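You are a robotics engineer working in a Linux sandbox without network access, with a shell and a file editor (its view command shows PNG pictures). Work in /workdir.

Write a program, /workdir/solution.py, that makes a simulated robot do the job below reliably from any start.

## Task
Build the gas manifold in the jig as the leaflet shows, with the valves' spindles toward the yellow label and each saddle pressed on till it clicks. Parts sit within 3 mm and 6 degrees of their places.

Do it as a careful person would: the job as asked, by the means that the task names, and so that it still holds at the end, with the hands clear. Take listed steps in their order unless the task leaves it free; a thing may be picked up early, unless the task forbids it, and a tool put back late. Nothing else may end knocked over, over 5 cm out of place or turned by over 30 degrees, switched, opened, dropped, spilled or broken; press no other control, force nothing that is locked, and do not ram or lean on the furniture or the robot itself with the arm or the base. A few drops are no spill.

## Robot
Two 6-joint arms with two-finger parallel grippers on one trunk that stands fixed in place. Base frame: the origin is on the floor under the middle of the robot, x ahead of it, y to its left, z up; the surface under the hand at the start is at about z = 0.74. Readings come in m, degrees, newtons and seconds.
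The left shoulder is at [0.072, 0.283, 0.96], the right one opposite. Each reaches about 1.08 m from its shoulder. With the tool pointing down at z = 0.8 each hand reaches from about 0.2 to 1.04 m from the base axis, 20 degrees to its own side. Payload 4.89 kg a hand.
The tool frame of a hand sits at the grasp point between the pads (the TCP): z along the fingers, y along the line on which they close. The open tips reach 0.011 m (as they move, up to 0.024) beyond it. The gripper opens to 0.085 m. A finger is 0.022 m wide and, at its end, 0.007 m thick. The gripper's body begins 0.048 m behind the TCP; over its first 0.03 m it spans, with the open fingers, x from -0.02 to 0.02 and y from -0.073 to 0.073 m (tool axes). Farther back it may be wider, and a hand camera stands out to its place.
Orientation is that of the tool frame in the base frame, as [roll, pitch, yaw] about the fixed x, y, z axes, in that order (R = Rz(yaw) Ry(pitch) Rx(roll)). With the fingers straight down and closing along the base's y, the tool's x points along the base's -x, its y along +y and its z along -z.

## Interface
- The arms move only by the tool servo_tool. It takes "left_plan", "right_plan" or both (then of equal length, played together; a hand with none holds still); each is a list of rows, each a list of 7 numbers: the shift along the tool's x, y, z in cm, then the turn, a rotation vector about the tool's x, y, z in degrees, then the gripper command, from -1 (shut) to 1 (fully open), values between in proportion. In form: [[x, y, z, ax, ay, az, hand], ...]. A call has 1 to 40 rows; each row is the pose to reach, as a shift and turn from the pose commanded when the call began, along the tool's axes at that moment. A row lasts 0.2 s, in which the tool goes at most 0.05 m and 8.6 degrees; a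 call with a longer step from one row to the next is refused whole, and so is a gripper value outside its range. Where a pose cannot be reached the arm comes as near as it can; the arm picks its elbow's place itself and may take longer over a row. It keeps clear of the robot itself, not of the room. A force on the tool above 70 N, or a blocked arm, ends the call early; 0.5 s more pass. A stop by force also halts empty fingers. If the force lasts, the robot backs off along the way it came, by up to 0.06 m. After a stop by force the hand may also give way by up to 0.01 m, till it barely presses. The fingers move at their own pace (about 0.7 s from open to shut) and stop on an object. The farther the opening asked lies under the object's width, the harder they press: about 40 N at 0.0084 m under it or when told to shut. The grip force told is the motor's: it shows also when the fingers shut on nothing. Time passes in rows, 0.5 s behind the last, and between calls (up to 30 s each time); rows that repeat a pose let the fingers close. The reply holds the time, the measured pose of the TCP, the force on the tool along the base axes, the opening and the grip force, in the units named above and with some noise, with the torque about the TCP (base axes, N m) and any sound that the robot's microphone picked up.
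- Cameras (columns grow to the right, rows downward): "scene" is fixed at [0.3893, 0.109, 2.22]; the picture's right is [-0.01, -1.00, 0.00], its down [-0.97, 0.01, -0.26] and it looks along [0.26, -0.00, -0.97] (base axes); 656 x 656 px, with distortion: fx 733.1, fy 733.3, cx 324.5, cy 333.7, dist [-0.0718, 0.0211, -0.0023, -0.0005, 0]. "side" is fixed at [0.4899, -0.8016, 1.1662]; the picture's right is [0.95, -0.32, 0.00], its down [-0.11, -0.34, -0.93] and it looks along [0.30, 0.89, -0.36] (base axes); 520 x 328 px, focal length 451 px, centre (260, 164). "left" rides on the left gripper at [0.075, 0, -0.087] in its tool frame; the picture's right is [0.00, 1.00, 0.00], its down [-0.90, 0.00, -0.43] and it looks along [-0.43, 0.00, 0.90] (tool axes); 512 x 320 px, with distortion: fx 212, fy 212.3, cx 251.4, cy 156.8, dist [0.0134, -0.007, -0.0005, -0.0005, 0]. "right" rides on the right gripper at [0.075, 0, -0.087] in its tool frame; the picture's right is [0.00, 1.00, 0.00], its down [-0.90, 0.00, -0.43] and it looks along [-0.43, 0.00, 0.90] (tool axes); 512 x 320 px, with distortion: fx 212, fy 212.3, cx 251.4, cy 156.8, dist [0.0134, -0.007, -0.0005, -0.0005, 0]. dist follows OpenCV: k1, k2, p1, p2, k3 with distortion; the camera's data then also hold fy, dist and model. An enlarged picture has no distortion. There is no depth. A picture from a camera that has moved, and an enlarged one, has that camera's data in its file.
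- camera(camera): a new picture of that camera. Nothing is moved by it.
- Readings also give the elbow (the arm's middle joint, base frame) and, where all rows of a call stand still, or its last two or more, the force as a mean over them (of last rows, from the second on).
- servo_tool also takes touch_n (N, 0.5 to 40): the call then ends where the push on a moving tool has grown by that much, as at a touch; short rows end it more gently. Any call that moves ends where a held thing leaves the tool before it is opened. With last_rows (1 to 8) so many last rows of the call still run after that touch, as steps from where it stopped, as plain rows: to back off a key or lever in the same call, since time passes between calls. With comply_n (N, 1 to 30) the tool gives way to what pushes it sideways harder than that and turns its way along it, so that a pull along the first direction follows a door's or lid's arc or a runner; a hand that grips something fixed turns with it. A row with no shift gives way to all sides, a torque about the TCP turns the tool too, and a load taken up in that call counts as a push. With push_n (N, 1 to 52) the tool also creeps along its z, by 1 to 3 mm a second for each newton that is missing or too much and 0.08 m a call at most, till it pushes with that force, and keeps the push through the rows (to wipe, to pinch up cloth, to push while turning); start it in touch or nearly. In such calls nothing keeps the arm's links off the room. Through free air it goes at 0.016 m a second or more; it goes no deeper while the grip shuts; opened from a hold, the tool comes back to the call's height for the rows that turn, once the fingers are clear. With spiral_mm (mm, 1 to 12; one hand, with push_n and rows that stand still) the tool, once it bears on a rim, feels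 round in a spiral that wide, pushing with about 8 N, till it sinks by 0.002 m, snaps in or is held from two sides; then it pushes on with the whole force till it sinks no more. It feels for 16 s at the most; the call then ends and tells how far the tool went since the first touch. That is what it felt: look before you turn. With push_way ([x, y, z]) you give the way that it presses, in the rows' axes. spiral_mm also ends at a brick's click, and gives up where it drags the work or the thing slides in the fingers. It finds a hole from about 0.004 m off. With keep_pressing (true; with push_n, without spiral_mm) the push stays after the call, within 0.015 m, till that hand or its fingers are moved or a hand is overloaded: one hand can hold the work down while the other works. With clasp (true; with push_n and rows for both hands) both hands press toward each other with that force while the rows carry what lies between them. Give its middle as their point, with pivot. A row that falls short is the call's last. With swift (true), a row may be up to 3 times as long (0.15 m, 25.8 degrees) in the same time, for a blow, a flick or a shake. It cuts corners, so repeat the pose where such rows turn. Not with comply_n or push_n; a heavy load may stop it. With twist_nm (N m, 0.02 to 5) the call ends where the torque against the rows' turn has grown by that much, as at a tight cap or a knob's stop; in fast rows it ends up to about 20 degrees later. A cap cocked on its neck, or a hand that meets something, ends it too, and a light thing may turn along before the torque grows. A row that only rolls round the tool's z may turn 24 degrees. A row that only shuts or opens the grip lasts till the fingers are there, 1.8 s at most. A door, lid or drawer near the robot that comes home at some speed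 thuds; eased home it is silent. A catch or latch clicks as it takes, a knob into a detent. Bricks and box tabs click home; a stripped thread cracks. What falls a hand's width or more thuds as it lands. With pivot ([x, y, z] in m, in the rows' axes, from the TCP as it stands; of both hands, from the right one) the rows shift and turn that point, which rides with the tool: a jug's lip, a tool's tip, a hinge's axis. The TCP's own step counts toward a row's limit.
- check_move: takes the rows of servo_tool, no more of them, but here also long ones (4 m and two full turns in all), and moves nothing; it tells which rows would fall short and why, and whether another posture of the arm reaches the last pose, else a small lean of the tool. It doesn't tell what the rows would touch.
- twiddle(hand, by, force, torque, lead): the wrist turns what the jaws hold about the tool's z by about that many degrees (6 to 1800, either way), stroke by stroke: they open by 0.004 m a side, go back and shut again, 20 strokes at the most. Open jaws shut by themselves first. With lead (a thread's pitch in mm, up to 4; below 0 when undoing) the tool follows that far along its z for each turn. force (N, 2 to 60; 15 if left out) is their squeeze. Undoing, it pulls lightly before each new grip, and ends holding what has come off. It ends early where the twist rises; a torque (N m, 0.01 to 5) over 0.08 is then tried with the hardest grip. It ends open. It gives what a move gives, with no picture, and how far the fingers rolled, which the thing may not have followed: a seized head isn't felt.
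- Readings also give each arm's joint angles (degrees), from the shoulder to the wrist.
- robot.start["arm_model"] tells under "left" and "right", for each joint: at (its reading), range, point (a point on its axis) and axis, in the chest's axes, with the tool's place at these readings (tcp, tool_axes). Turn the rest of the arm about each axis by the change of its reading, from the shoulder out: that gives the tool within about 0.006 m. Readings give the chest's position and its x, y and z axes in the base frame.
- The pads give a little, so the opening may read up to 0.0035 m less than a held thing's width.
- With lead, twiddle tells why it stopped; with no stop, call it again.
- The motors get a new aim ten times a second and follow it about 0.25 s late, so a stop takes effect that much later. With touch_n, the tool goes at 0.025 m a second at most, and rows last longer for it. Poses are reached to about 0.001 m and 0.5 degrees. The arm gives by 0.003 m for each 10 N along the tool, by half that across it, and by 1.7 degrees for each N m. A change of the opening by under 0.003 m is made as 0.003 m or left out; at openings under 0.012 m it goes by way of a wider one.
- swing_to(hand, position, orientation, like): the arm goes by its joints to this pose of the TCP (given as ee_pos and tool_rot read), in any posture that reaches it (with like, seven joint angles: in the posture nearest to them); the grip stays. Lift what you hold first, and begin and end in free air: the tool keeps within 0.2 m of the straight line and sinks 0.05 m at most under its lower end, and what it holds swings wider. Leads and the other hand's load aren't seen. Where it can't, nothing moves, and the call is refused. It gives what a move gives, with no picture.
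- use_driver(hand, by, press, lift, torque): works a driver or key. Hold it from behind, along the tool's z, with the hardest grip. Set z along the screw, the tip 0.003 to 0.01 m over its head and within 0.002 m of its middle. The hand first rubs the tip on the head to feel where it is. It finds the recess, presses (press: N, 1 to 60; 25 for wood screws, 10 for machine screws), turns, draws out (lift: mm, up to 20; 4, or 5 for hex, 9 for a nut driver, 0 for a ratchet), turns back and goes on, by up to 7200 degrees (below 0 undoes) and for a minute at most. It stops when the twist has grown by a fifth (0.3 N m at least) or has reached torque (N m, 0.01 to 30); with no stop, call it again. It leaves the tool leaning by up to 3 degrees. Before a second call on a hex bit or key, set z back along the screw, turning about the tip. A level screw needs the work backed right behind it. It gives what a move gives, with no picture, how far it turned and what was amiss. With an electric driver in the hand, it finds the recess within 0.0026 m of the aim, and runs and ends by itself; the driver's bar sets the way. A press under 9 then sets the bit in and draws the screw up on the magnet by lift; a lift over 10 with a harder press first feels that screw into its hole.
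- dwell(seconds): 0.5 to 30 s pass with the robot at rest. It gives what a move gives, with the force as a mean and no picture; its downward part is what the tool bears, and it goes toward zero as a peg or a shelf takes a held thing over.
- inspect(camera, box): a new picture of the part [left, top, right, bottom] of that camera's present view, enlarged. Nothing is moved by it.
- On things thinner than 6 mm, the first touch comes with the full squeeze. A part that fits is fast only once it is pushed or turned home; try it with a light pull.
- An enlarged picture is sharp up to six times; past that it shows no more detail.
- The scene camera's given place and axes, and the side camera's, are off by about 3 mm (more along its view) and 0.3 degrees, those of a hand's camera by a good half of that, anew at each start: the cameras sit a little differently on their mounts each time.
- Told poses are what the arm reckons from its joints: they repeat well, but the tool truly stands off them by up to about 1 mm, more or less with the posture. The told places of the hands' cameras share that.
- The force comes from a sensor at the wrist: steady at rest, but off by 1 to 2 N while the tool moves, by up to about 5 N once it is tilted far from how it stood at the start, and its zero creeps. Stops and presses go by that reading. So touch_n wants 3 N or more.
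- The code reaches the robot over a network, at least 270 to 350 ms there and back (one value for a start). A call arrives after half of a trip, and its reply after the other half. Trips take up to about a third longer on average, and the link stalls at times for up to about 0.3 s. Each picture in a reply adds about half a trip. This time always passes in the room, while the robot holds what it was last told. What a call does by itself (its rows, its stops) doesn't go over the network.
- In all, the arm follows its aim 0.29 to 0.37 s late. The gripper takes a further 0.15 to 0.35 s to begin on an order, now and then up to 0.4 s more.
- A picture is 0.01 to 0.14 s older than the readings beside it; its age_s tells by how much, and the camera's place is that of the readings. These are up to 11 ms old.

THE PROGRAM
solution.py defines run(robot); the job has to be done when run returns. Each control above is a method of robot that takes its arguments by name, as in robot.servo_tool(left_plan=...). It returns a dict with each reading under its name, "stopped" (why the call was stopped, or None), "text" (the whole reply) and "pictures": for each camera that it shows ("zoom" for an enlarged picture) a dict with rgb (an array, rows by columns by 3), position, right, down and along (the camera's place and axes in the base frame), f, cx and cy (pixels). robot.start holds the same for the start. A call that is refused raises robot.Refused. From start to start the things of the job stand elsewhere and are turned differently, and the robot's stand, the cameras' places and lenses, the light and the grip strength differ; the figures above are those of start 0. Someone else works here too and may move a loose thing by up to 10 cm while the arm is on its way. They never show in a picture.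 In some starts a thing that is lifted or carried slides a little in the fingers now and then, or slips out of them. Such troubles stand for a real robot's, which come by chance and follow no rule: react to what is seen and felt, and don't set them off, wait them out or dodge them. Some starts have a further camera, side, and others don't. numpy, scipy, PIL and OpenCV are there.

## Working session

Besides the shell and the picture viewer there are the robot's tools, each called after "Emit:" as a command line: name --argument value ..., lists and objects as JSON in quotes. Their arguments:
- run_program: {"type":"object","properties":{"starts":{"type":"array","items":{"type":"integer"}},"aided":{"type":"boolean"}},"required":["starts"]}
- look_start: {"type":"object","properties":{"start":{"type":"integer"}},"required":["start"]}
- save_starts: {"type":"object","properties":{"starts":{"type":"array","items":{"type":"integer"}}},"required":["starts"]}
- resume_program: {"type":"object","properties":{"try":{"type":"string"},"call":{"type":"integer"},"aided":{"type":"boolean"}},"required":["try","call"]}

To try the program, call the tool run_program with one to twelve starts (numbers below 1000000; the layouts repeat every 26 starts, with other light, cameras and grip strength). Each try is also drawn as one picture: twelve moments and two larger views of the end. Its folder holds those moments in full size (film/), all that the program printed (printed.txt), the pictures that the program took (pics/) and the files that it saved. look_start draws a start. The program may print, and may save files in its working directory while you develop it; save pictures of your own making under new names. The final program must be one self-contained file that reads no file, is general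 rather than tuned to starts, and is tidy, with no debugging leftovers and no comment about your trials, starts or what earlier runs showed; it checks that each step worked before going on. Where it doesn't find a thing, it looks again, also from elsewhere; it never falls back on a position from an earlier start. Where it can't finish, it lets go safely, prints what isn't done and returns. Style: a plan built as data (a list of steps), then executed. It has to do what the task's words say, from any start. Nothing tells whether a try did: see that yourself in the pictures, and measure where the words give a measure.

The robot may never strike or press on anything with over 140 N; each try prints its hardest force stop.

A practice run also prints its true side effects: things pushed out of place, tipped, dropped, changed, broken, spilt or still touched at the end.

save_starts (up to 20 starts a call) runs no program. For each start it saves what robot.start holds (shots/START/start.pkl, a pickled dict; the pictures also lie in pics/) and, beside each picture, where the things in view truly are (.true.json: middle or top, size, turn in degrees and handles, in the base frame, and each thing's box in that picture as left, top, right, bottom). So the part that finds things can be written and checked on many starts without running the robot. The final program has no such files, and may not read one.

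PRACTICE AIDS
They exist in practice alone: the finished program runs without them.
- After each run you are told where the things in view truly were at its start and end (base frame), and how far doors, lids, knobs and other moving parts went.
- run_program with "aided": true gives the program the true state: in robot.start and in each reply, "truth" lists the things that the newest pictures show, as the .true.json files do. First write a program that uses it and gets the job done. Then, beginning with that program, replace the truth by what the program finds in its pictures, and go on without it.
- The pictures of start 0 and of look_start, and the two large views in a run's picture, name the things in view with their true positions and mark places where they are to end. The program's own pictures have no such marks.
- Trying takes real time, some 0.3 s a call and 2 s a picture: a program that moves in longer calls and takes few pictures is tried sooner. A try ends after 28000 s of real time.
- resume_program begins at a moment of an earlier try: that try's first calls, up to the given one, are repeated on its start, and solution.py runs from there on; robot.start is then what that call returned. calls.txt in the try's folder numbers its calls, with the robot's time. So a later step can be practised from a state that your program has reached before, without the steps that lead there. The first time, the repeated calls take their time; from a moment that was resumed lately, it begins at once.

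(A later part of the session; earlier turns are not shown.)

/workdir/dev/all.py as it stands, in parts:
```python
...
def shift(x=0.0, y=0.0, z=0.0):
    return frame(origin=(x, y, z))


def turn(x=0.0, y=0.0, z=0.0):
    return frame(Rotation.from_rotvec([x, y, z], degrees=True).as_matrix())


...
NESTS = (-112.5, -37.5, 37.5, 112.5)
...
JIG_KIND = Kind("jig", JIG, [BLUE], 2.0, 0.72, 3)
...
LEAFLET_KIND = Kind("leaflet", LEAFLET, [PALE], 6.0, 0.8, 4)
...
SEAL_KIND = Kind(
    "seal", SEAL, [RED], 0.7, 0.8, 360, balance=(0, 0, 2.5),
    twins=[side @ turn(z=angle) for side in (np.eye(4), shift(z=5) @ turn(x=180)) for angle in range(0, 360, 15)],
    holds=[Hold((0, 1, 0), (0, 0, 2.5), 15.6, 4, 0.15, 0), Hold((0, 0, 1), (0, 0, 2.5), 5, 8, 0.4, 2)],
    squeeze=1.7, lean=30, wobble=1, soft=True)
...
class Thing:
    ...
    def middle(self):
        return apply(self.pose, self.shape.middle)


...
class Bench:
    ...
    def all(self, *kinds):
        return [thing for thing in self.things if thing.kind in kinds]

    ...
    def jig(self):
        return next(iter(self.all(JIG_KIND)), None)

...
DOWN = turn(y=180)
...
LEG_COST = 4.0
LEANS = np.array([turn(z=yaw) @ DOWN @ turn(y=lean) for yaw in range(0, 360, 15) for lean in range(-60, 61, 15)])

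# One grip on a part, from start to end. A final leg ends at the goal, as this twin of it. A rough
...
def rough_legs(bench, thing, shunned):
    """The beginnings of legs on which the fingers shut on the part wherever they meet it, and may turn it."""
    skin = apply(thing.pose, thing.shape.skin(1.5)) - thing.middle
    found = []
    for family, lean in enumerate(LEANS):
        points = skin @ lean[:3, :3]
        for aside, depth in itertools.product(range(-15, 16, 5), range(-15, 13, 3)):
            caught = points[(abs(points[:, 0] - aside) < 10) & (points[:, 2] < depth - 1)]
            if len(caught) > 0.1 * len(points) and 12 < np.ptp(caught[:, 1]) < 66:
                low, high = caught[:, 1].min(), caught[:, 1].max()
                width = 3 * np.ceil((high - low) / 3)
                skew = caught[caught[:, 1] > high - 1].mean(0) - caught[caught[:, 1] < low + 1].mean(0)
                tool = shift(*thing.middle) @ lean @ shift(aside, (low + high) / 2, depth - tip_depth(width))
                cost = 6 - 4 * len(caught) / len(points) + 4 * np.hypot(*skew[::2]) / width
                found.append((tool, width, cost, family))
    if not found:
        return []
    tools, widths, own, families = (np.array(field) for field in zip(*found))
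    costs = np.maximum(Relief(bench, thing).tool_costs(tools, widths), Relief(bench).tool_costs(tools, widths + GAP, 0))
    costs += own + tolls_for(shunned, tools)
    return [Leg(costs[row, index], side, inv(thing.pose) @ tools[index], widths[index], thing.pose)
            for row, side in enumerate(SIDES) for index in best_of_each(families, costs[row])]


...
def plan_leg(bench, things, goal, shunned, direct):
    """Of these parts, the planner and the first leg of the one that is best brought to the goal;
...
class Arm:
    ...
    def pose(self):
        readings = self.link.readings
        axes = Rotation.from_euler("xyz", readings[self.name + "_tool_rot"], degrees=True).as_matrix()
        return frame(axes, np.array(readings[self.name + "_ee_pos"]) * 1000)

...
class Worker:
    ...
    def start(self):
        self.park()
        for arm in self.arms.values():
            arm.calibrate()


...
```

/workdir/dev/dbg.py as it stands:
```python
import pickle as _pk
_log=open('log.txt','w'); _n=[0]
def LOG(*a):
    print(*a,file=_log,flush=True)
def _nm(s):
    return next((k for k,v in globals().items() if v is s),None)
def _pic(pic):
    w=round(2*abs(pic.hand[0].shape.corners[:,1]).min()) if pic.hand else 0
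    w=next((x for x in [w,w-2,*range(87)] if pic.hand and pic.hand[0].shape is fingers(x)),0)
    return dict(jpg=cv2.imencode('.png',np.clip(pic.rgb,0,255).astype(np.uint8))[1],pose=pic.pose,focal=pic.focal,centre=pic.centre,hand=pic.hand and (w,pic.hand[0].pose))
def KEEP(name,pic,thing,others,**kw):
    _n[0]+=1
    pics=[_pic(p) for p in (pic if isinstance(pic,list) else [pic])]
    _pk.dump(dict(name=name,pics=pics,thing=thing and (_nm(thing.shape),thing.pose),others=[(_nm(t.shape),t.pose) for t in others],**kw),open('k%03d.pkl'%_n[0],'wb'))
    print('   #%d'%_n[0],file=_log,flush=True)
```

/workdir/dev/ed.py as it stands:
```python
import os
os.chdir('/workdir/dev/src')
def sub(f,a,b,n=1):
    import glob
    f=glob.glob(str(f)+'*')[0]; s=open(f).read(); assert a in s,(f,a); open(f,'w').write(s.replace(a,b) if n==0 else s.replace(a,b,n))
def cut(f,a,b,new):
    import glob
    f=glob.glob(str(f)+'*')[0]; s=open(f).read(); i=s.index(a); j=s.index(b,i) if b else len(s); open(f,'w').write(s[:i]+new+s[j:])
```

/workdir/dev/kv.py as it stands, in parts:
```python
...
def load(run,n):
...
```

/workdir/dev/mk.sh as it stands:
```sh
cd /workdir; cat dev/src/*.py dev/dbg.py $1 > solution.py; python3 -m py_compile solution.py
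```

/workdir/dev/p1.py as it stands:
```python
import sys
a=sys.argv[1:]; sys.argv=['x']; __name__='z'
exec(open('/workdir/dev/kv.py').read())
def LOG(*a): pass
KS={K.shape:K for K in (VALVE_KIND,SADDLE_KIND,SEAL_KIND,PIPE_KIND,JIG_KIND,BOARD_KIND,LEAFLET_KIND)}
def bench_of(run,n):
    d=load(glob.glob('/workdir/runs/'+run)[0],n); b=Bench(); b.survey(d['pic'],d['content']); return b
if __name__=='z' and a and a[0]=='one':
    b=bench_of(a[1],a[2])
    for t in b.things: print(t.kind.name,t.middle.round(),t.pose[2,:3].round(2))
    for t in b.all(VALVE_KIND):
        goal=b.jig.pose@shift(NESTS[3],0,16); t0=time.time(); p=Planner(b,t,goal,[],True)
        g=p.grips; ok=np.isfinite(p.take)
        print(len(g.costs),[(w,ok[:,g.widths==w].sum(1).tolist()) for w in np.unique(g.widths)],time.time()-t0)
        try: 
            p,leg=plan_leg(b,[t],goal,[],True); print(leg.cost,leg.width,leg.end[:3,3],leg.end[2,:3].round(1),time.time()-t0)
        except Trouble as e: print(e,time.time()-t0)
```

View /workdir/v/a.png

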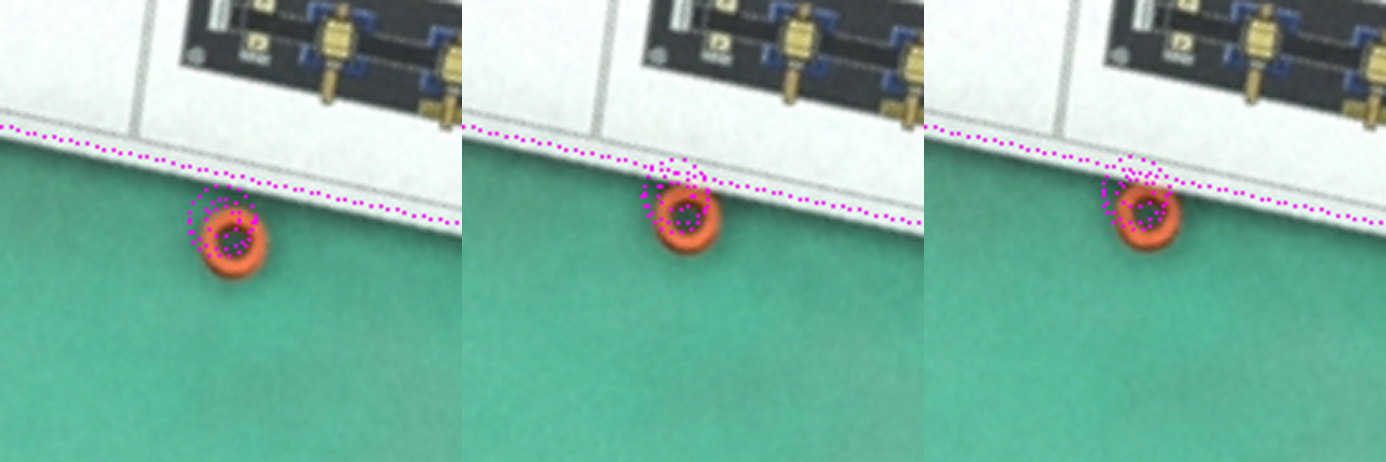

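```bash
cd /workdir && cat > dev/d4.py <<'E'
import sys
sys.argv=['x']
exec(open('/workdir/dev/p1.py').read())
d=load('/workdir/runs/031_start63',36)
b=bench_of('031_start63',1); b.bare|=b.top&~b.clutter
b.things=[Thing(KS[o.shape],o.pose) for o in d['O']]
t=[t for t in b.all(SEAL_KIND) if t.middle[0]>1000][0]
for o in b.things: o.built=o is not t and o.middle[2]>770 and o.kind not in (JIG_KIND,LEAFLET_KIND)
goal=b.jig.pose@shift(NESTS[3],0,46)
L=b.all(LEAFLET_KIND)[0]
for along in (28,-60,-150,150):
  for gap in (14,10,7,3,0):
    t.pose=L.pose@shift(along,-7.8-gap,0); t0=time.time()
    pl=plan_leg(b,[t],goal,[],True)
    print(along,gap,t.middle.round(),end=' ')
    if pl:
        p,leg=pl; print('%.1f'%leg.cost,leg.side,leg.width,leg.rough,leg.final,(leg.start@leg.grip)[:3,2].round(2),'%.0fs'%(time.time()-t0))
    else: print('none','%.0fs'%(time.time()-t0))
E
python3 dev/d4.py
```

```text
28 14 [1055.  -67.  743.] 5.9 -1 15.6 False True [ 0.59  0.38 -0.71] 1s
28 10 [1059.  -68.  743.] 6.9 -1 15.6 False True [ 0.59  0.38 -0.71] 1s
28 7 [1062.  -69.  743.] 8.1 -1 15.0 True False [ 0.61  0.35 -0.71] 2s
28 3 [1066.  -70.  743.] none 2s
28 0 [1069.  -70.  743.] none 1s
-60 14 [1073.   19.  742.] none 1s
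-60 10 [1077.   18.  742.] none 2s
-60 7 [1080.   17.  742.] none 2s
-60 3 [1084.   16.  742.] none 2s
-60 0 [1087.   16.  742.] none 1s
-150 14 [1092.  107.  742.] none 1s
-150 10 [1096.  106.  742.] none 1s
-150 7 [1099.  105.  742.] none 1s
-150 3 [1103.  104.  742.] none 1s
-150 0 [1106.  104.  742.] none 1s
150 14 [1029. -187.  743.] 3.8 -1 15.6 False True [ 0.49 -0.1  -0.87] 1s
150 10 [1033. -187.  743.] 3.8 -1 15.6 False True [ 0.49 -0.1  -0.87] 1s
150 7 [1036. -188.  743.] 3.9 -1 15.6 False True [ 0.49 -0.1  -0.87] 1s
150 3 [1040. -189.  743.] 5.5 -1 15.6 False True [ 0.49 -0.1  -0.87] 1s
150 0 [1043. -190.  743.] 6.6 -1 15.6 False True [ 0.69 -0.15 -0.71] 1s
```

```bash
cd /workdir && timeout 570 python3 dev/p2.py mc r 100 5; cat /tmp/s4.txt
```

```text
15 [114.  32.  11.] [0. 0. 1.] [ 8. -2.] STUCK 5s
43 [91. 38. 11.] [0. 0. 1.] [16. -0.] STUCK 4s
 61 open [182.  24.  11.] [0. 0. 1.] w15.0 1s
78 [-44. -32.  11.] [0. 0. 1.] STUCK 2s
79 [283.  68.   3.] [0. 0. 1.] [-15.  -4.] STUCK 4s
98 [152. -52.   3.] [0. 0. 1.] [24.  0.] [ 8. -2.] [-8. -2.] [7. 4.] 8s
99 [135.  39.  11.] [0. 0. 1.] STUCK 2s
bad 6 of 100 tmax 8 costs [3.   4.   5.   6.35]
3 28s e12 sp2 | 4 23s e14 sp0 | 6 33s e13 sp5 | 8 47s e5 sp9 | 10 16s e4 sp3 | 11 20s e7 sp2 | 12 21s e4 sp0 | 26 24s e5 sp4 | 27 18s e5 sp4 | 28 23s e6 sp2 | 31 34s e11 sp9 | 9 71s e12 sp28 | 0 37s e7 sp11 | 1 19s e6 sp0 | 2 35s e9 sp8 | 
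```

```bash
cd /workdir && cp -r dev/src dev/src_035pre && python3 - <<'E'
exec(open('/workdir/dev/ed.py').read())
sub(70,'''LEANS = np.array([turn(z=yaw) @ DOWN @ turn(y=lean) for yaw in range(0, 360, 15) for lean in range(-60, 61, 15)])
''','''LEANS, FINE_LEANS = (np.array([turn(z=yaw) @ DOWN @ turn(y=lean) for yaw in np.arange(0, 360, step)
                               for lean in np.arange(-60, 61, step)]) for step in (15, 7.5))
''')
sub(70,'''    found = []
    for family, lean in enumerate(LEANS):
        points = skin @ lean[:3, :3]
        for aside, depth in itertools.product(range(-15, 16, 5), range(-15, 13, 3)):
''','''    size = min(thing.shape.radius, 20)
    places = list(itertools.product(np.arange(-14, 15, 1 + size / 6), size * np.arange(-0.75, 0.65, 0.125)))
    found = []
    for family, lean in enumerate(FINE_LEANS):
        points = skin @ lean[:3, :3]
        for aside, depth in places:
''')
sub(70,"width = 3 * np.ceil((high - low) / 3)","width = 2 * np.ceil((high - low) / 2)")
E
timeout 570 python3 dev/p2.py mc r 100 5; python3 dev/d4.py | head -6
```

```text
 15 open [114.  32.  11.] [0. 0. 1.] w14.0 4s
 43 open [91. 38. 11.] [0. 0. 1.] w14.0 4s
 61 open [182.  24.  11.] [0. 0. 1.] w16.0 5s
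78 [-44. -32.  11.] [0. 0. 1.] STUCK 5s
 79 open [283.  68.   3.] [0. 0. 1.] w14.0 4s
 98 open [152. -52.   3.] [0. 0. 1.] w16.0 4s
99 [135.  39.  11.] [0. 0. 1.] STUCK 5s
bad 2 of 100 tmax 5 costs [3.   4.   5.   7.15]
28 14 [1055.  -67.  743.] 5.9 -1 15.6 False True [ 0.59  0.38 -0.71] 1s
28 10 [1059.  -68.  743.] 6.9 -1 15.6 False True [ 0.59  0.38 -0.71] 0s
28 7 [1062.  -69.  743.] 8.2 -1 16.0 True False [ 0.61  0.35 -0.71] 4s
28 3 [1066.  -70.  743.] none 4s
28 0 [1069.  -70.  743.] none 4s
-60 14 [1073.   19.  742.] none 4s
```

```bash
cd /workdir && timeout 280 python3 dev/p2.py mc v 70 5; timeout 280 python3 dev/p2.py mc s 70 5; cat /tmp/s4.txt | cut -c300-
```

```text
 42 open [-98.  35.  21.] [-1.  0.  0.] w38.0 5s
4 [72.  4. 24.] [ 0.  0. -1.] [ 3. 12.] [ -4. -15.] [ 4. 15.] [ -4. -15.] 14s
sp3 | 57 23s e11 sp2 | 55 154s e64 sp54 ('leaflet', 0) ('seal board', 0) ('valve', 3) ('seal', 2) ('seal', [-29.0, 2.0, 19.0], 120) ('seal', [-52.0, -37.0, 19.0], 120) ('saddle', 2) | 56 19s e9 sp3 | 58 39s e2 sp17 | 59 25s e6 sp7 | 107 17s e4 sp2 | 116 24s e4 sp7 | 138 26s e2 sp3 | 60 18s e4 sp4 | 62 14s e2 sp0 | 88 24s e3 sp2 | 61 18s e12 sp3 | 63 16s e8 sp0 | 64 17s e5 sp2 | 78 20s e2 sp3 | 79 24s e7 sp5 | 80 32s e8 sp11 | 81 42s e6 sp20 | 82 15s e10 sp1 | 83 27s e4 sp7 | 84 15s e7 sp2 | 85 18s e7 sp2 | 86 21s e2 sp4 | 
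```

```bash
cd /workdir && tr '|' '\n' < /tmp/s4.txt | grep '(' | cut -c1-100; uptime; ps aux --sort=-%cpu | head -4 | cut -c1-150; (timeout 550 python3 dev/p2.py mc v 60 5 > /tmp/v.txt 2>&1 &); timeout 550 python3 dev/p2.py mc s 60 5; cat /tmp/v.txt
```

```text
 55 154s e64 sp54 ('leaflet', 0) ('seal board', 0) ('valve', 3) ('seal', 2) ('seal', [-29.0, 2.0, 19
 02:18:40 up 12:07,  0 users,  load average: 0.09, 1.07, 1.52
USER       PID %CPU %MEM    VSZ   RSS TTY      STAT START   TIME COMMAND
root      6408  0.3  0.0      0     0 ?        I    Dec26   0:40 [kdamond.0]
root         1  0.2  0.3  66132 14144 ?        S<Ll Dec26   2:10 /process_api --firecracker-init --addr 0.0.0.0:2024 --max-ws-buffer-size 32768 --bloc
4 [72.  4. 24.] [ 0.  0. -1.] [ 3. 12.] [ -4. -15.] [ 4. 15.] [ -4. -15.] 17s
 26 open [201. -12.  16.] [1. 0. 0.] w26.0 5s
 32 open [154. 203.   8.] [1. 0. 0.] w36.0 4s
 35 open [ 24. 129.  13.] [ 0.  1. -0.] w32.0 6s
 37 open [70. 30. 16.] [1. 0. 0.] w38.0 4s
 42 open [-98.  35.  21.] [-1.  0.  0.] w38.0 5s
bad 0 of 60 tmax 12 costs [ 2.    5.   14.25 23.05]
```

```bash
cd /workdir && sh dev/mk.sh
```

```text
(no output)
```

Emit:
run_program --starts '[61,63,80,87,89,90,104,105,106,108,109,110]'

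```text
start 61: the program ran to its end; ended at 793 s after 306 calls; force stops 0; side effects: none; picture: runs/035_start61/film.png
truly, at the start (base frame, m): short manifold pipe middle [0.711, -0.002, 0.769], turned -98.0 degrees; clip-on valve middle [0.764, 0.343, 0.758], turned 156.0 degrees; valve seal middle [0.856, -0.259, 0.762], turned -98.0 degrees; clip-on valve middle [0.817, 0.489, 0.758], turned 124.0 degrees; valve seal middle [0.851, -0.301, 0.762], turned -98.0 degrees; clip-on valve middle [0.677, 0.289, 0.758], turned 97.0 degrees; valve seal middle [0.845, -0.342, 0.762], turned -98.0 degrees; clip-on valve middle [0.888, 0.291, 0.758], turned -20.0 degrees; valve seal middle [0.84, -0.384, 0.762], turned -98.0 degrees; spring saddle middle [0.653, -0.326, 0.748], turned -22.0 degrees; spring saddle middle [0.911, -0.2, 0.748], turned 106.0 degrees; spring saddle middle [0.919, -0.253, 0.748], turned 169.0 degrees; spring saddle middle [0.894, -0.109, 0.748], turned -169.0 degrees; seal board middle [0.848, -0.322, 0.751], turned -98.0 degrees
truly, at the end (base frame, m): short manifold pipe middle [0.831, -0.046, 0.813], turned -90.0 degrees; clip-on valve middle [0.819, 0.037, 0.774], turned -90.0 degrees; valve seal middle [0.831, 0.112, 0.784], turned 89.0 degrees; clip-on valve middle [0.819, -0.112, 0.774], turned -90.0 degrees; valve seal middle [0.831, -0.038, 0.784], turned -102.0 degrees; clip-on valve middle [0.82, -0.038, 0.774], turned -90.0 degrees; valve seal middle [0.83, -0.113, 0.784], turned -90.0 degrees; clip-on valve middle [0.82, 0.112, 0.774], turned -90.0 degrees; valve seal middle [0.831, 0.037, 0.784], turned -50.0 degrees; spring saddle middle [0.831, 0.112, 0.791], turned 90.0 degrees; spring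 saddle middle [0.831, -0.038, 0.791], turned 90.0 degrees; spring saddle middle [0.83, 0.037, 0.791], turned 90.0 degrees; spring saddle middle [0.83, -0.112, 0.791], turned 90.0 degrees

start 63: the program ran to its end; ended at 949 s after 386 calls; force stops 0; side effects: none; picture: runs/035_start63/film.png
truly, at the start (base frame, m): short manifold pipe middle [0.732, 0.078, 0.769], turned 89.0 degrees; clip-on valve middle [1.014, 0.292, 0.758], turned 13.0 degrees; valve seal middle [0.904, -0.255, 0.762], turned -92.0 degrees; clip-on valve middle [1.025, 0.49, 0.758], turned 125.0 degrees; valve seal middle [0.903, -0.297, 0.762], turned -92.0 degrees; clip-on valve middle [0.9, 0.368, 0.758], turned 99.0 degrees; valve seal middle [0.902, -0.339, 0.762], turned -92.0 degrees; clip-on valve middle [0.815, 0.091, 0.758], turned 43.0 degrees; valve seal middle [0.901, -0.381, 0.762], turned -92.0 degrees; spring saddle middle [0.702, -0.418, 0.748], turned -151.0 degrees; spring saddle middle [0.976, -0.413, 0.748], turned 64.0 degrees; spring saddle middle [0.969, -0.03, 0.748], turned -86.0 degrees; spring saddle middle [0.815, -0.314, 0.748], turned -90.0 degrees; seal board middle [0.902, -0.318, 0.751], turned -92.0 degrees
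truly, at the end (base frame, m): short manifold pipe middle [0.88, 0.005, 0.813], turned -90.0 degrees; clip-on valve middle [0.869, 0.013, 0.774], turned -90.0 degrees; valve seal middle [0.88, 0.087, 0.784], turned 178.0 degrees; clip-on valve middle [0.87, -0.062, 0.774], turned -90.0 degrees; valve seal middle [0.88, -0.063, 0.784], turned -66.0 degrees; clip-on valve middle [0.87, 0.087, 0.774], turned -90.0 degrees; valve seal middle [0.88, 0.163, 0.784], turned 18.0 degrees; clip-on valve middle [0.869, 0.163, 0.774], turned -90.0 degrees; valve seal middle [0.88, 0.012, 0.784], turned -30.0 degrees; spring saddle middle [0.88, 0.013, 0.791], turned -90.0 degrees; spring saddle middle [0.88, 0.163, 0.791], turned -90.0 degrees; spring saddle middle [0.881, -0.062, 0.791], turned 90.0 degrees; spring saddle middle [0.881, 0.087, 0.791], turned -90.0 degrees
valve 4 in its nest: the valve isn't in the fingers as it should be
valve 4 in its nest: stopped in row 7 (right hand): the held thing left the tool; the commanded pose is now the measured one

start 80: the program ran to its end; ended at 818 s after 332 calls; force stops 0; side effects: none; picture: runs/035_start80/film.png
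truly, at the start (base frame, m): short manifold pipe middle [0.689, 0.205, 0.769], turned 97.0 degrees; clip-on valve middle [0.72, 0.542, 0.758], turned -35.0 degrees; valve seal middle [0.932, -0.228, 0.762], turned -72.0 degrees; clip-on valve middle [0.958, 0.327, 0.758], turned -35.0 degrees; valve seal middle [0.946, -0.267, 0.762], turned -72.0 degrees; clip-on valve middle [0.808, 0.448, 0.758], turned 70.0 degrees; valve seal middle [0.959, -0.307, 0.762], turned -72.0 degrees; clip-on valve middle [0.95, 0.22, 0.758], turned 143.0 degrees; valve seal middle [0.972, -0.347, 0.762], turned -72.0 degrees; spring saddle middle [0.822, -0.269, 0.748], turned 119.0 degrees; spring saddle middle [0.747, -0.095, 0.748], turned -47.0 degrees; spring saddle middle [0.736, -0.152, 0.748], turned 101.0 degrees; spring saddle middle [1.0, -0.042, 0.748], turned 17.0 degrees; seal board middle [0.952, -0.287, 0.751], turned -72.0 degrees
truly, at the end (base frame, m): short manifold pipe middle [0.83, 0.055, 0.813], turned -90.0 degrees; clip-on valve middle [0.82, 0.212, 0.774], turned -90.0 degrees; valve seal middle [0.831, -0.012, 0.784], turned -65.0 degrees; clip-on valve middle [0.819, 0.063, 0.774], turned -90.0 degrees; valve seal middle [0.831, 0.137, 0.784], turned -71.0 degrees; clip-on valve middle [0.82, 0.138, 0.774], turned -90.0 degrees; valve seal middle [0.83, 0.212, 0.784], turned 59.0 degrees; clip-on valve middle [0.82, -0.012, 0.774], turned -90.0 degrees; valve seal middle [0.83, 0.063, 0.784], turned -43.0 degrees; spring saddle middle [0.831, 0.138, 0.791], turned -90.0 degrees; spring saddle middle [0.831, 0.212, 0.791], turned 90.0 degrees; spring saddle middle [0.83, 0.063, 0.791], turned -90.0 degrees; spring saddle middle [0.831, -0.012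, 0.791], turned -90.0 degrees
valve 3 in its nest: stopped in row 2 (left hand): the held thing left the tool; the commanded pose is now the measured one
valve 4 in its nest: stopped in row 14 (left hand): the held thing left the tool; the commanded pose is now the measured one
saddle 4 over its valve: the fingers didn't shut on the saddle as they should

start 87: the program ran to its end; ended at 843 s after 334 calls; force stops 0; side effects: none; picture: runs/035_start87/film.png
truly, at the start (base frame, m): short manifold pipe middle [0.711, -0.002, 0.769], turned -98.0 degrees; clip-on valve middle [0.764, 0.343, 0.758], turned 156.0 degrees; valve seal middle [0.856, -0.259, 0.762], turned -98.0 degrees; clip-on valve middle [0.817, 0.489, 0.758], turned 124.0 degrees; valve seal middle [0.851, -0.301, 0.762], turned -98.0 degrees; clip-on valve middle [0.677, 0.289, 0.758], turned 97.0 degrees; valve seal middle [0.845, -0.342, 0.762], turned -98.0 degrees; clip-on valve middle [0.888, 0.291, 0.758], turned -20.0 degrees; valve seal middle [0.84, -0.384, 0.762], turned -98.0 degrees; spring saddle middle [0.653, -0.326, 0.748], turned -22.0 degrees; spring saddle middle [0.911, -0.2, 0.748], turned 106.0 degrees; spring saddle middle [0.919, -0.253, 0.748], turned 169.0 degrees; spring saddle middle [0.894, -0.109, 0.748], turned -169.0 degrees; seal board middle [0.848, -0.322, 0.751], turned -98.0 degrees
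truly, at the end (base frame, m): short manifold pipe middle [0.831, -0.046, 0.813], turned -90.0 degrees; clip-on valve middle [0.82, 0.037, 0.774], turned -90.0 degrees; valve seal middle [0.83, -0.038, 0.784], turned -70.0 degrees; clip-on valve middle [0.82, -0.113, 0.774], turned -90.0 degrees; valve seal middle [0.83, 0.112, 0.784], turned 36.0 degrees; clip-on valve middle [0.82, -0.038, 0.774], turned -90.0 degrees; valve seal middle [0.831, -0.113, 0.784], turned -93.0 degrees; clip-on valve middle [0.819, 0.112, 0.774], turned -90.0 degrees; valve seal middle [0.831, 0.037, 0.784], turned -126.0 degrees; spring saddle middle [0.83, 0.112, 0.791], turned 90.0 degrees; spring saddle middle [0.831, -0.038, 0.791], turned 90.0 degrees; spring saddle middle [0.831, 0.037, 0.791], turned 90.0 degrees; spring saddle middle [0.831, -0.113, 0.791], turned 90.0 degrees

start 89: the program ran to its end; ended at 785 s after 312 calls; force stops 0; side effects: none; picture: runs/035_start89/film.png
truly, at the start (base frame, m): short manifold pipe middle [0.732, 0.078, 0.769], turned 89.0 degrees; clip-on valve middle [1.014, 0.292, 0.758], turned 13.0 degrees; valve seal middle [0.904, -0.255, 0.762], turned -92.0 degrees; clip-on valve middle [1.025, 0.49, 0.758], turned 125.0 degrees; valve seal middle [0.903, -0.297, 0.762], turned -92.0 degrees; clip-on valve middle [0.9, 0.368, 0.758], turned 99.0 degrees; valve seal middle [0.902, -0.339, 0.762], turned -92.0 degrees; clip-on valve middle [0.815, 0.091, 0.758], turned 43.0 degrees; valve seal middle [0.901, -0.381, 0.762], turned -92.0 degrees; spring saddle middle [0.702, -0.418, 0.748], turned -151.0 degrees; spring saddle middle [0.976, -0.413, 0.748], turned 64.0 degrees; spring saddle middle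 [0.969, -0.03, 0.748], turned -86.0 degrees; spring saddle middle [0.815, -0.314, 0.748], turned -90.0 degrees; seal board middle [0.902, -0.318, 0.751], turned -92.0 degrees
truly, at the end (base frame, m): short manifold pipe middle [0.88, 0.004, 0.813], turned -90.0 degrees; clip-on valve middle [0.87, 0.012, 0.774], turned -90.0 degrees; valve seal middle [0.88, 0.012, 0.784], turned 44.0 degrees; clip-on valve middle [0.869, -0.063, 0.774], turned -90.0 degrees; valve seal middle [0.88, 0.087, 0.784], turned -16.0 degrees; clip-on valve middle [0.87, 0.087, 0.774], turned -90.0 degrees; valve seal middle [0.88, 0.162, 0.784], turned 59.0 degrees; clip-on valve middle [0.869, 0.162, 0.774], turned -90.0 degrees; valve seal middle [0.88, -0.063, 0.784], turned 108.0 degrees; spring saddle middle [0.881, 0.087, 0.791], turned -90.0 degrees; spring saddle middle [0.88, 0.162, 0.791], turned -90.0 degrees; spring saddle middle [0.88, -0.063, 0.791], turned 90.0 degrees; spring saddle middle [0.881, 0.012, 0.791], turned -91.0 degrees

start 90: the program ran to its end; ended at 828 s after 322 calls; force stops 0; side effects: none; picture: runs/035_start90/film.png
truly, at the start (base frame, m): short manifold pipe middle [0.742, 0.061, 0.769], turned -90.0 degrees; clip-on valve middle [0.984, 0.389, 0.758], turned -167.0 degrees; valve seal middle [0.934, -0.184, 0.762], turned -65.0 degrees; clip-on valve middle [0.657, 0.164, 0.758], turned -18.0 degrees; valve seal middle [0.952, -0.222, 0.762], turned -65.0 degrees; clip-on valve middle [0.947, 0.146, 0.758], turned -13.0 degrees; valve seal middle [0.969, -0.261, 0.762], turned -65.0 degrees; clip-on valve middle [0.747, 0.409, 0.758], turned -20.0 degrees; valve seal middle [0.987, -0.299, 0.762],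 turned -65.0 degrees; spring saddle middle [0.841, -0.216, 0.748], turned 38.0 degrees; spring saddle middle [1.057, -0.338, 0.748], turned 152.0 degrees; spring saddle middle [0.906, 0.058, 0.748], turned -55.0 degrees; spring saddle middle [0.676, -0.123, 0.748], turned 41.0 degrees; seal board middle [0.96, -0.241, 0.751], turned -65.0 degrees
truly, at the end (base frame, m): short manifold pipe middle [0.831, 0.054, 0.813], turned -90.0 degrees; clip-on valve middle [0.819, 0.062, 0.774], turned -90.0 degrees; valve seal middle [0.83, 0.212, 0.784], turned 25.0 degrees; clip-on valve middle [0.82, 0.137, 0.774], turned -90.0 degrees; valve seal middle [0.831, 0.062, 0.784], turned -64.0 degrees; clip-on valve middle [0.819, -0.013, 0.774], turned -90.0 degrees; valve seal middle [0.831, 0.137, 0.784], turned -18.0 degrees; clip-on valve middle [0.82, 0.212, 0.774], turned -90.0 degrees; valve seal middle [0.831, -0.013, 0.784], turned -137.0 degrees; spring saddle middle [0.831, 0.137, 0.791], turned 90.0 degrees; spring saddle middle [0.83, -0.013, 0.791], turned 90.0 degrees; spring saddle middle [0.83, 0.062, 0.791], turned 90.0 degrees; spring saddle middle [0.831, 0.212, 0.791], turned 90.0 degrees
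valve 2 in its nest: the valve isn't where it was

start 104: the program ran to its end; ended at 751 s after 307 calls; force stops 0; side effects: none; picture: runs/035_start104/film.png
truly, at the start (base frame, m): short manifold pipe middle [0.698, 0.062, 0.769], turned 78.0 degrees; clip-on valve middle [1.06, 0.408, 0.758], turned -36.0 degrees; valve seal middle [0.943, -0.229, 0.762], turned -100.0 degrees; clip-on valve middle [0.727, 0.382, 0.758], turned 63.0 degrees; valve seal middle [0.936, -0.271, 0.762], turned -100.0 degrees; clip-on valve middle [0.891, 0.565, 0.758], turned -138.0 degrees; valve seal middle [0.928, -0.312, 0.762], turned -100.0 degrees; clip-on valve middle [0.897, 0.378, 0.758], turned 7.0 degrees; valve seal middle [0.921, -0.353, 0.762], turned -100.0 degrees; spring saddle middle [0.682, -0.208, 0.748], turned 107.0 degrees; spring saddle middle [0.951, 0.029, 0.748], turned 62.0 degrees; spring saddle middle [0.92, -0.029, 0.748], turned 4.0 degrees; spring saddle middle [0.935, -0.126, 0.748], turned 115.0 degrees
truly, at the end (base frame, m): short manifold pipe middle [0.83, 0.054, 0.813], turned -90.0 degrees; clip-on valve middle [0.82, -0.013, 0.774], turned -90.0 degrees; valve seal middle [0.831, 0.138, 0.784], turned -51.0 degrees; clip-on valve middle [0.819, 0.062, 0.774], turned -90.0 degrees; valve seal middle [0.83, -0.013, 0.784], turned -68.0 degrees; clip-on valve middle [0.819, 0.212, 0.774], turned -90.0 degrees; valve seal middle [0.83, 0.212, 0.784], turned 48.0 degrees; clip-on valve middle [0.82, 0.138, 0.774], turned -90.0 degrees; valve seal middle [0.831, 0.063, 0.784], turned -54.0 degrees; spring saddle middle [0.83, 0.212, 0.791], turned -90.0 degrees; spring saddle middle [0.831, 0.138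, 0.791], turned -91.0 degrees; spring saddle middle [0.831, -0.013, 0.791], turned 90.0 degrees; spring saddle middle [0.83, 0.062, 0.791], turned 90.0 degrees
saddle 4 over its valve: the saddle isn't in the fingers as it should be

start 105: the program ran to its end; ended at 838 s after 333 calls; force stops 0; side effects: none; picture: runs/035_start105/film.png
truly, at the start (base frame, m): short manifold pipe middle [0.722, -0.045, 0.769], turned -90.0 degrees; clip-on valve middle [1.039, 0.305, 0.758], turned 139.0 degrees; valve seal middle [0.922, -0.249, 0.762], turned -84.0 degrees; clip-on valve middle [0.943, 0.233, 0.758], turned -178.0 degrees; valve seal middle [0.927, -0.29, 0.762], turned -84.0 degrees; clip-on valve middle [0.757, 0.409, 0.758], turned -48.0 degrees; valve seal middle [0.931, -0.332, 0.762], turned -84.0 degrees; clip-on valve middle [0.922, 0.099, 0.758], turned -24.0 degrees; valve seal middle [0.935, -0.374, 0.762], turned -84.0 degrees; spring saddle middle [0.806, -0.309, 0.748], turned -170.0 degrees; spring saddle middle [1.029, -0.295, 0.748], turned -91.0 degrees; spring saddle middle [0.745, -0.445, 0.748], turned 80.0 degrees; spring saddle middle [0.776, -0.372, 0.748], turned -138.0 degrees
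truly, at the end (base frame, m): short manifold pipe middle [0.83, -0.046, 0.813], turned -90.0 degrees; clip-on valve middle [0.82, -0.113, 0.774], turned -90.0 degrees; valve seal middle [0.831, -0.038, 0.784], turned -94.0 degrees; clip-on valve middle [0.819, 0.037, 0.774], turned -91.0 degrees; valve seal middle [0.83, 0.112, 0.784], turned -60.0 degrees; clip-on valve middle [0.819, 0.113, 0.774], turned -90.0 degrees; valve seal middle [0.831, -0.113, 0.784], turned -63.0 degrees; clip-on valve middle [0.82, -0.038, 0.774], turned -90.0 degrees; valve seal middle [0.83, 0.037, 0.784], turned -52.0 degrees; spring saddle middle [0.83, 0.113, 0.791], turned -90.0 degrees; spring saddle middle [0.831, -0.038, 0.791], turned 90.0 degrees; spring saddle middle [0.83, 0.037, 0.791], turned -90.0 degrees; spring saddle middle [0.831, -0.113, 0.791], turned 90.0 degrees

start 106: the program ran to its end; ended at 1183 s after 578 calls; force stops 0; side effects: none; picture: runs/035_start106/film.png
truly, at the start (base frame, m): short manifold pipe middle [0.689, 0.205, 0.769], turned 97.0 degrees; clip-on valve middle [0.72, 0.542, 0.758], turned -35.0 degrees; valve seal middle [0.932, -0.227, 0.762], turned -72.0 degrees; clip-on valve middle [0.958, 0.327, 0.758], turned -35.0 degrees; valve seal middle [0.946, -0.267, 0.762], turned -72.0 degrees; clip-on valve middle [0.808, 0.449, 0.758], turned 70.0 degrees; valve seal middle [0.959, -0.307, 0.762], turned -72.0 degrees; clip-on valve middle [0.95, 0.221, 0.758], turned 143.0 degrees; valve seal middle [0.972, -0.347, 0.762], turned -72.0 degrees; spring saddle middle [0.822, -0.269, 0.748], turned 119.0 degrees; spring saddle middle [0.747, -0.095, 0.748], turned -47.0 degrees; spring saddle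 middle [0.736, -0.152, 0.748], turned 101.0 degrees; spring saddle middle [1.0, -0.042, 0.748], turned 17.0 degrees
truly, at the end (base frame, m): short manifold pipe middle [0.689, 0.205, 0.769], turned 97.0 degrees; clip-on valve middle [0.819, 0.212, 0.774], turned -90.0 degrees; valve seal middle [0.83, 0.063, 0.784], turned 116.0 degrees; clip-on valve middle [0.819, -0.013, 0.774], turned -90.0 degrees; valve seal middle [0.831, 0.212, 0.784], turned -50.0 degrees; clip-on valve middle [0.82, 0.138, 0.774], turned -90.0 degrees; valve seal middle [0.819, -0.04, 0.75], turned -178.0 degrees; clip-on valve middle [0.819, 0.063, 0.774], turned -90.0 degrees; valve seal middle [0.831, 0.137, 0.784], turned -84.0 degrees; spring saddle middle [0.822, -0.269, 0.748], turned 119.0 degrees; spring saddle middle [0.747, -0.095, 0.748], turned -47.0 degrees; spring saddle middle [0.736, -0.152, 0.748], turned 101.0 degrees; spring saddle middle [1.0, -0.042, 0.748], turned 17.0 degrees
valve 4 in its nest: the valve isn't where it was
seal 1 on its spigot: stopped in row 2 (right hand): the held thing left the tool; the commanded pose is now the measured one
seal 1 on its spigot: stopped in row 9 (right hand): the held thing left the tool; the commanded pose is now the measured one
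seal 1 on its spigot: stopped in row 7 (right hand): the held thing left the tool; the commanded pose is now the measured one
seal 4 on its spigot: the seal isn't in the fingers as it should be
seal 4 on its spigot: the seal isn't where it was
seal 4 on its spigot: stopped in row 11 (left hand): the held thing left the tool; the commanded pose is now the measured one
seal 4 on its spigot: the hand can't get at the part
seal 4 on its spigot: the hand can't get at the part
seal 4 on its spigot: the hand can't get at the part
seal 4 on its spigot: the hand can't get at the part
seal 4 on its spigot: the hand can't get at the part
Stopped: the hand can't get at the part. Not done: seal 4 on its spigot, saddles out of the pipe's way, pipe on the valves, saddle 1 over its valve, saddle 1 pressed till it clicks, saddle 2 over its valve, saddle 2 pressed till it clicks, saddle 3 over its valve, saddle 3 pressed till it clicks, saddle 4 over its valve, saddle 4 pressed till it clicks.

start 108: the program ran to its end; ended at 729 s after 292 calls; force stops 0; side effects: none; picture: runs/035_start108/film.png
truly, at the start (base frame, m): short manifold pipe middle [0.72, 0.021, 0.769], turned 109.0 degrees; clip-on valve middle [0.843, 0.375, 0.758], turned 176.0 degrees; valve seal middle [0.93, -0.197, 0.762], turned -70.0 degrees; clip-on valve middle [0.933, 0.44, 0.758], turned -169.0 degrees; valve seal middle [0.944, -0.237, 0.762], turned -70.0 degrees; clip-on valve middle [0.787, 0.368, 0.758], turned 173.0 degrees; valve seal middle [0.959, -0.276, 0.762], turned -70.0 degrees; clip-on valve middle [0.959, 0.253, 0.758], turned 24.0 degrees; valve seal middle [0.973, -0.315, 0.762], turned -70.0 degrees; spring saddle middle [0.763, -0.395, 0.748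], turned 25.0 degrees; spring saddle middle [0.816, -0.237, 0.748], turned 119.0 degrees; spring saddle middle [0.948, 0.073, 0.748], turned 22.0 degrees; spring saddle middle [1.081, -0.383, 0.748], turned 102.0 degrees
truly, at the end (base frame, m): short manifold pipe middle [0.83, 0.054, 0.813], turned -90.0 degrees; clip-on valve middle [0.819, 0.137, 0.774], turned -90.0 degrees; valve seal middle [0.83, 0.062, 0.784], turned -37.0 degrees; clip-on valve middle [0.819, 0.062, 0.774], turned -90.0 degrees; valve seal middle [0.831, 0.138, 0.784], turned -159.0 degrees; clip-on valve middle [0.819, 0.212, 0.774], turned -90.0 degrees; valve seal middle [0.83, 0.212, 0.784], turned -100.0 degrees; clip-on valve middle [0.82, -0.013, 0.774], turned -90.0 degrees; valve seal middle [0.83, -0.013, 0.784], turned -124.0 degrees; spring saddle middle [0.83, 0.212, 0.791], turned -90.0 degrees; spring saddle middle [0.83, 0.137, 0.791], turned -90.0 degrees; spring saddle middle [0.831, -0.013, 0.791], turned 90.0 degrees; spring saddle middle [0.83, 0.062, 0.791], turned -90.0 degrees

start 109: the program ran to its end; ended at 762 s after 325 calls; force stops 0; side effects: none; picture: runs/035_start109/film.png
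truly, at the start (base frame, m): short manifold pipe middle [0.694, -0.14, 0.769], turned 93.0 degrees; clip-on valve middle [0.699, 0.196, 0.758], turned -128.0 degrees; valve seal middle [0.918, -0.156, 0.762], turned -86.0 degrees; clip-on valve middle [0.841, 0.324, 0.758], turned -100.0 degrees; valve seal middle [0.921, -0.198, 0.762], turned -86.0 degrees; clip-on valve middle [0.867, 0.416, 0.758], turned 45.0 degrees; valve seal middle [0.924, -0.24, 0.762], turned -86.0 degrees; clip-on valve middle [1.041, 0.293, 0.758], turned 147.0 degrees; valve seal middle [0.926, -0.281, 0.762], turned -86.0 degrees; spring saddle middle [0.894, -0.348, 0.748], turned -41.0 degrees; spring saddle middle [1.053, -0.392, 0.748], turned -155.0 degrees; spring saddle middle [0.768, -0.112, 0.748], turned -26.0 degrees; spring saddle middle [0.825, -0.275, 0.748], turned -68.0 degrees; seal board middle [0.922, -0.219, 0.751], turned -86.0 degrees
truly, at the end (base frame, m): short manifold pipe middle [0.83, 0.004, 0.813], turned -90.0 degrees; clip-on valve middle [0.819, 0.012, 0.774], turned -90.0 degrees; clip-on valve middle [0.82, 0.162, 0.774], turned -90.0 degrees; valve seal middle [0.83, 0.012, 0.784], turned -60.0 degrees; clip-on valve middle [0.82, 0.087, 0.774], turned -90.0 degrees; valve seal middle [0.831, 0.162, 0.784], turned 165.0 degrees; clip-on valve middle [0.819, -0.062, 0.774], turned -90.0 degrees; valve seal middle [0.83, -0.062, 0.784], turned 151.0 degrees; spring saddle middle [0.83, 0.012, 0.791], turned -90.0 degrees; spring saddle middle [0.83, -0.062, 0.791], turned 90.0 degrees; spring saddle middle [0.831, 0.087, 0.791], turned 90.0 degrees; spring saddle middle [0.831, 0.162, 0.791], turned 90.0 degrees
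valve 2 in its nest: the valve isn't where it was

start 110: the program ran to its end; ended at 848 s after 354 calls; force stops 0; side effects: none; picture: runs/035_start110/film.png
truly, at the start (base frame, m): short manifold pipe middle [0.699, 0.194, 0.769], turned 93.0 degrees; clip-on valve middle [0.872, 0.266, 0.758], turned 175.0 degrees; valve seal middle [0.865, -0.289, 0.762], turned -51.0 degrees; clip-on valve middle [0.936, 0.104, 0.758], turned 33.0 degrees; valve seal middle [0.891, -0.322, 0.762], turned -51.0 degrees; clip-on valve middle [0.94, 0.41, 0.758], turned 171.0 degrees; valve seal middle [0.918, -0.355, 0.762], turned -51.0 degrees; clip-on valve middle [0.703, 0.472, 0.758], turned 142.0 degrees; valve seal middle [0.944, -0.387, 0.762], turned -51.0 degrees; spring saddle middle [0.947, -0.071, 0.748], turned 139.0 degrees; spring saddle middle [1.091, -0.285, 0.748], turned -141.0 degrees; spring saddle middle [0.678, -0.165, 0.748], turned 154.0 degrees; spring saddle middle [0.662, -0.222, 0.748], turned -161.0 degrees; seal board middle [0.905, -0.338, 0.751], turned -51.0 degrees
truly, at the end (base frame, m): short manifold pipe middle [0.831, -0.046, 0.813], turned -90.0 degrees; clip-on valve middle [0.82, -0.038, 0.774], turned -90.0 degrees; valve seal middle [0.83, -0.112, 0.784], turned -33.0 degrees; clip-on valve middle [0.819, -0.113, 0.774], turned -90.0 degrees; valve seal middle [0.83, 0.113, 0.784], turned 86.0 degrees; clip-on valve middle [0.82, 0.038, 0.774], turned -90.0 degrees; clip-on valve middle [0.819, 0.112, 0.774], turned -90.0 degrees; spring saddle middle [0.831, -0.038, 0.791], turned 90.0 degrees; spring saddle middle [0.83, 0.112, 0.791], turned 90.0 degrees; spring saddle middle [0.83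, -0.113, 0.791], turned 90.0 degrees; spring saddle middle [0.831, 0.038, 0.791], turned -90.0 degrees
```

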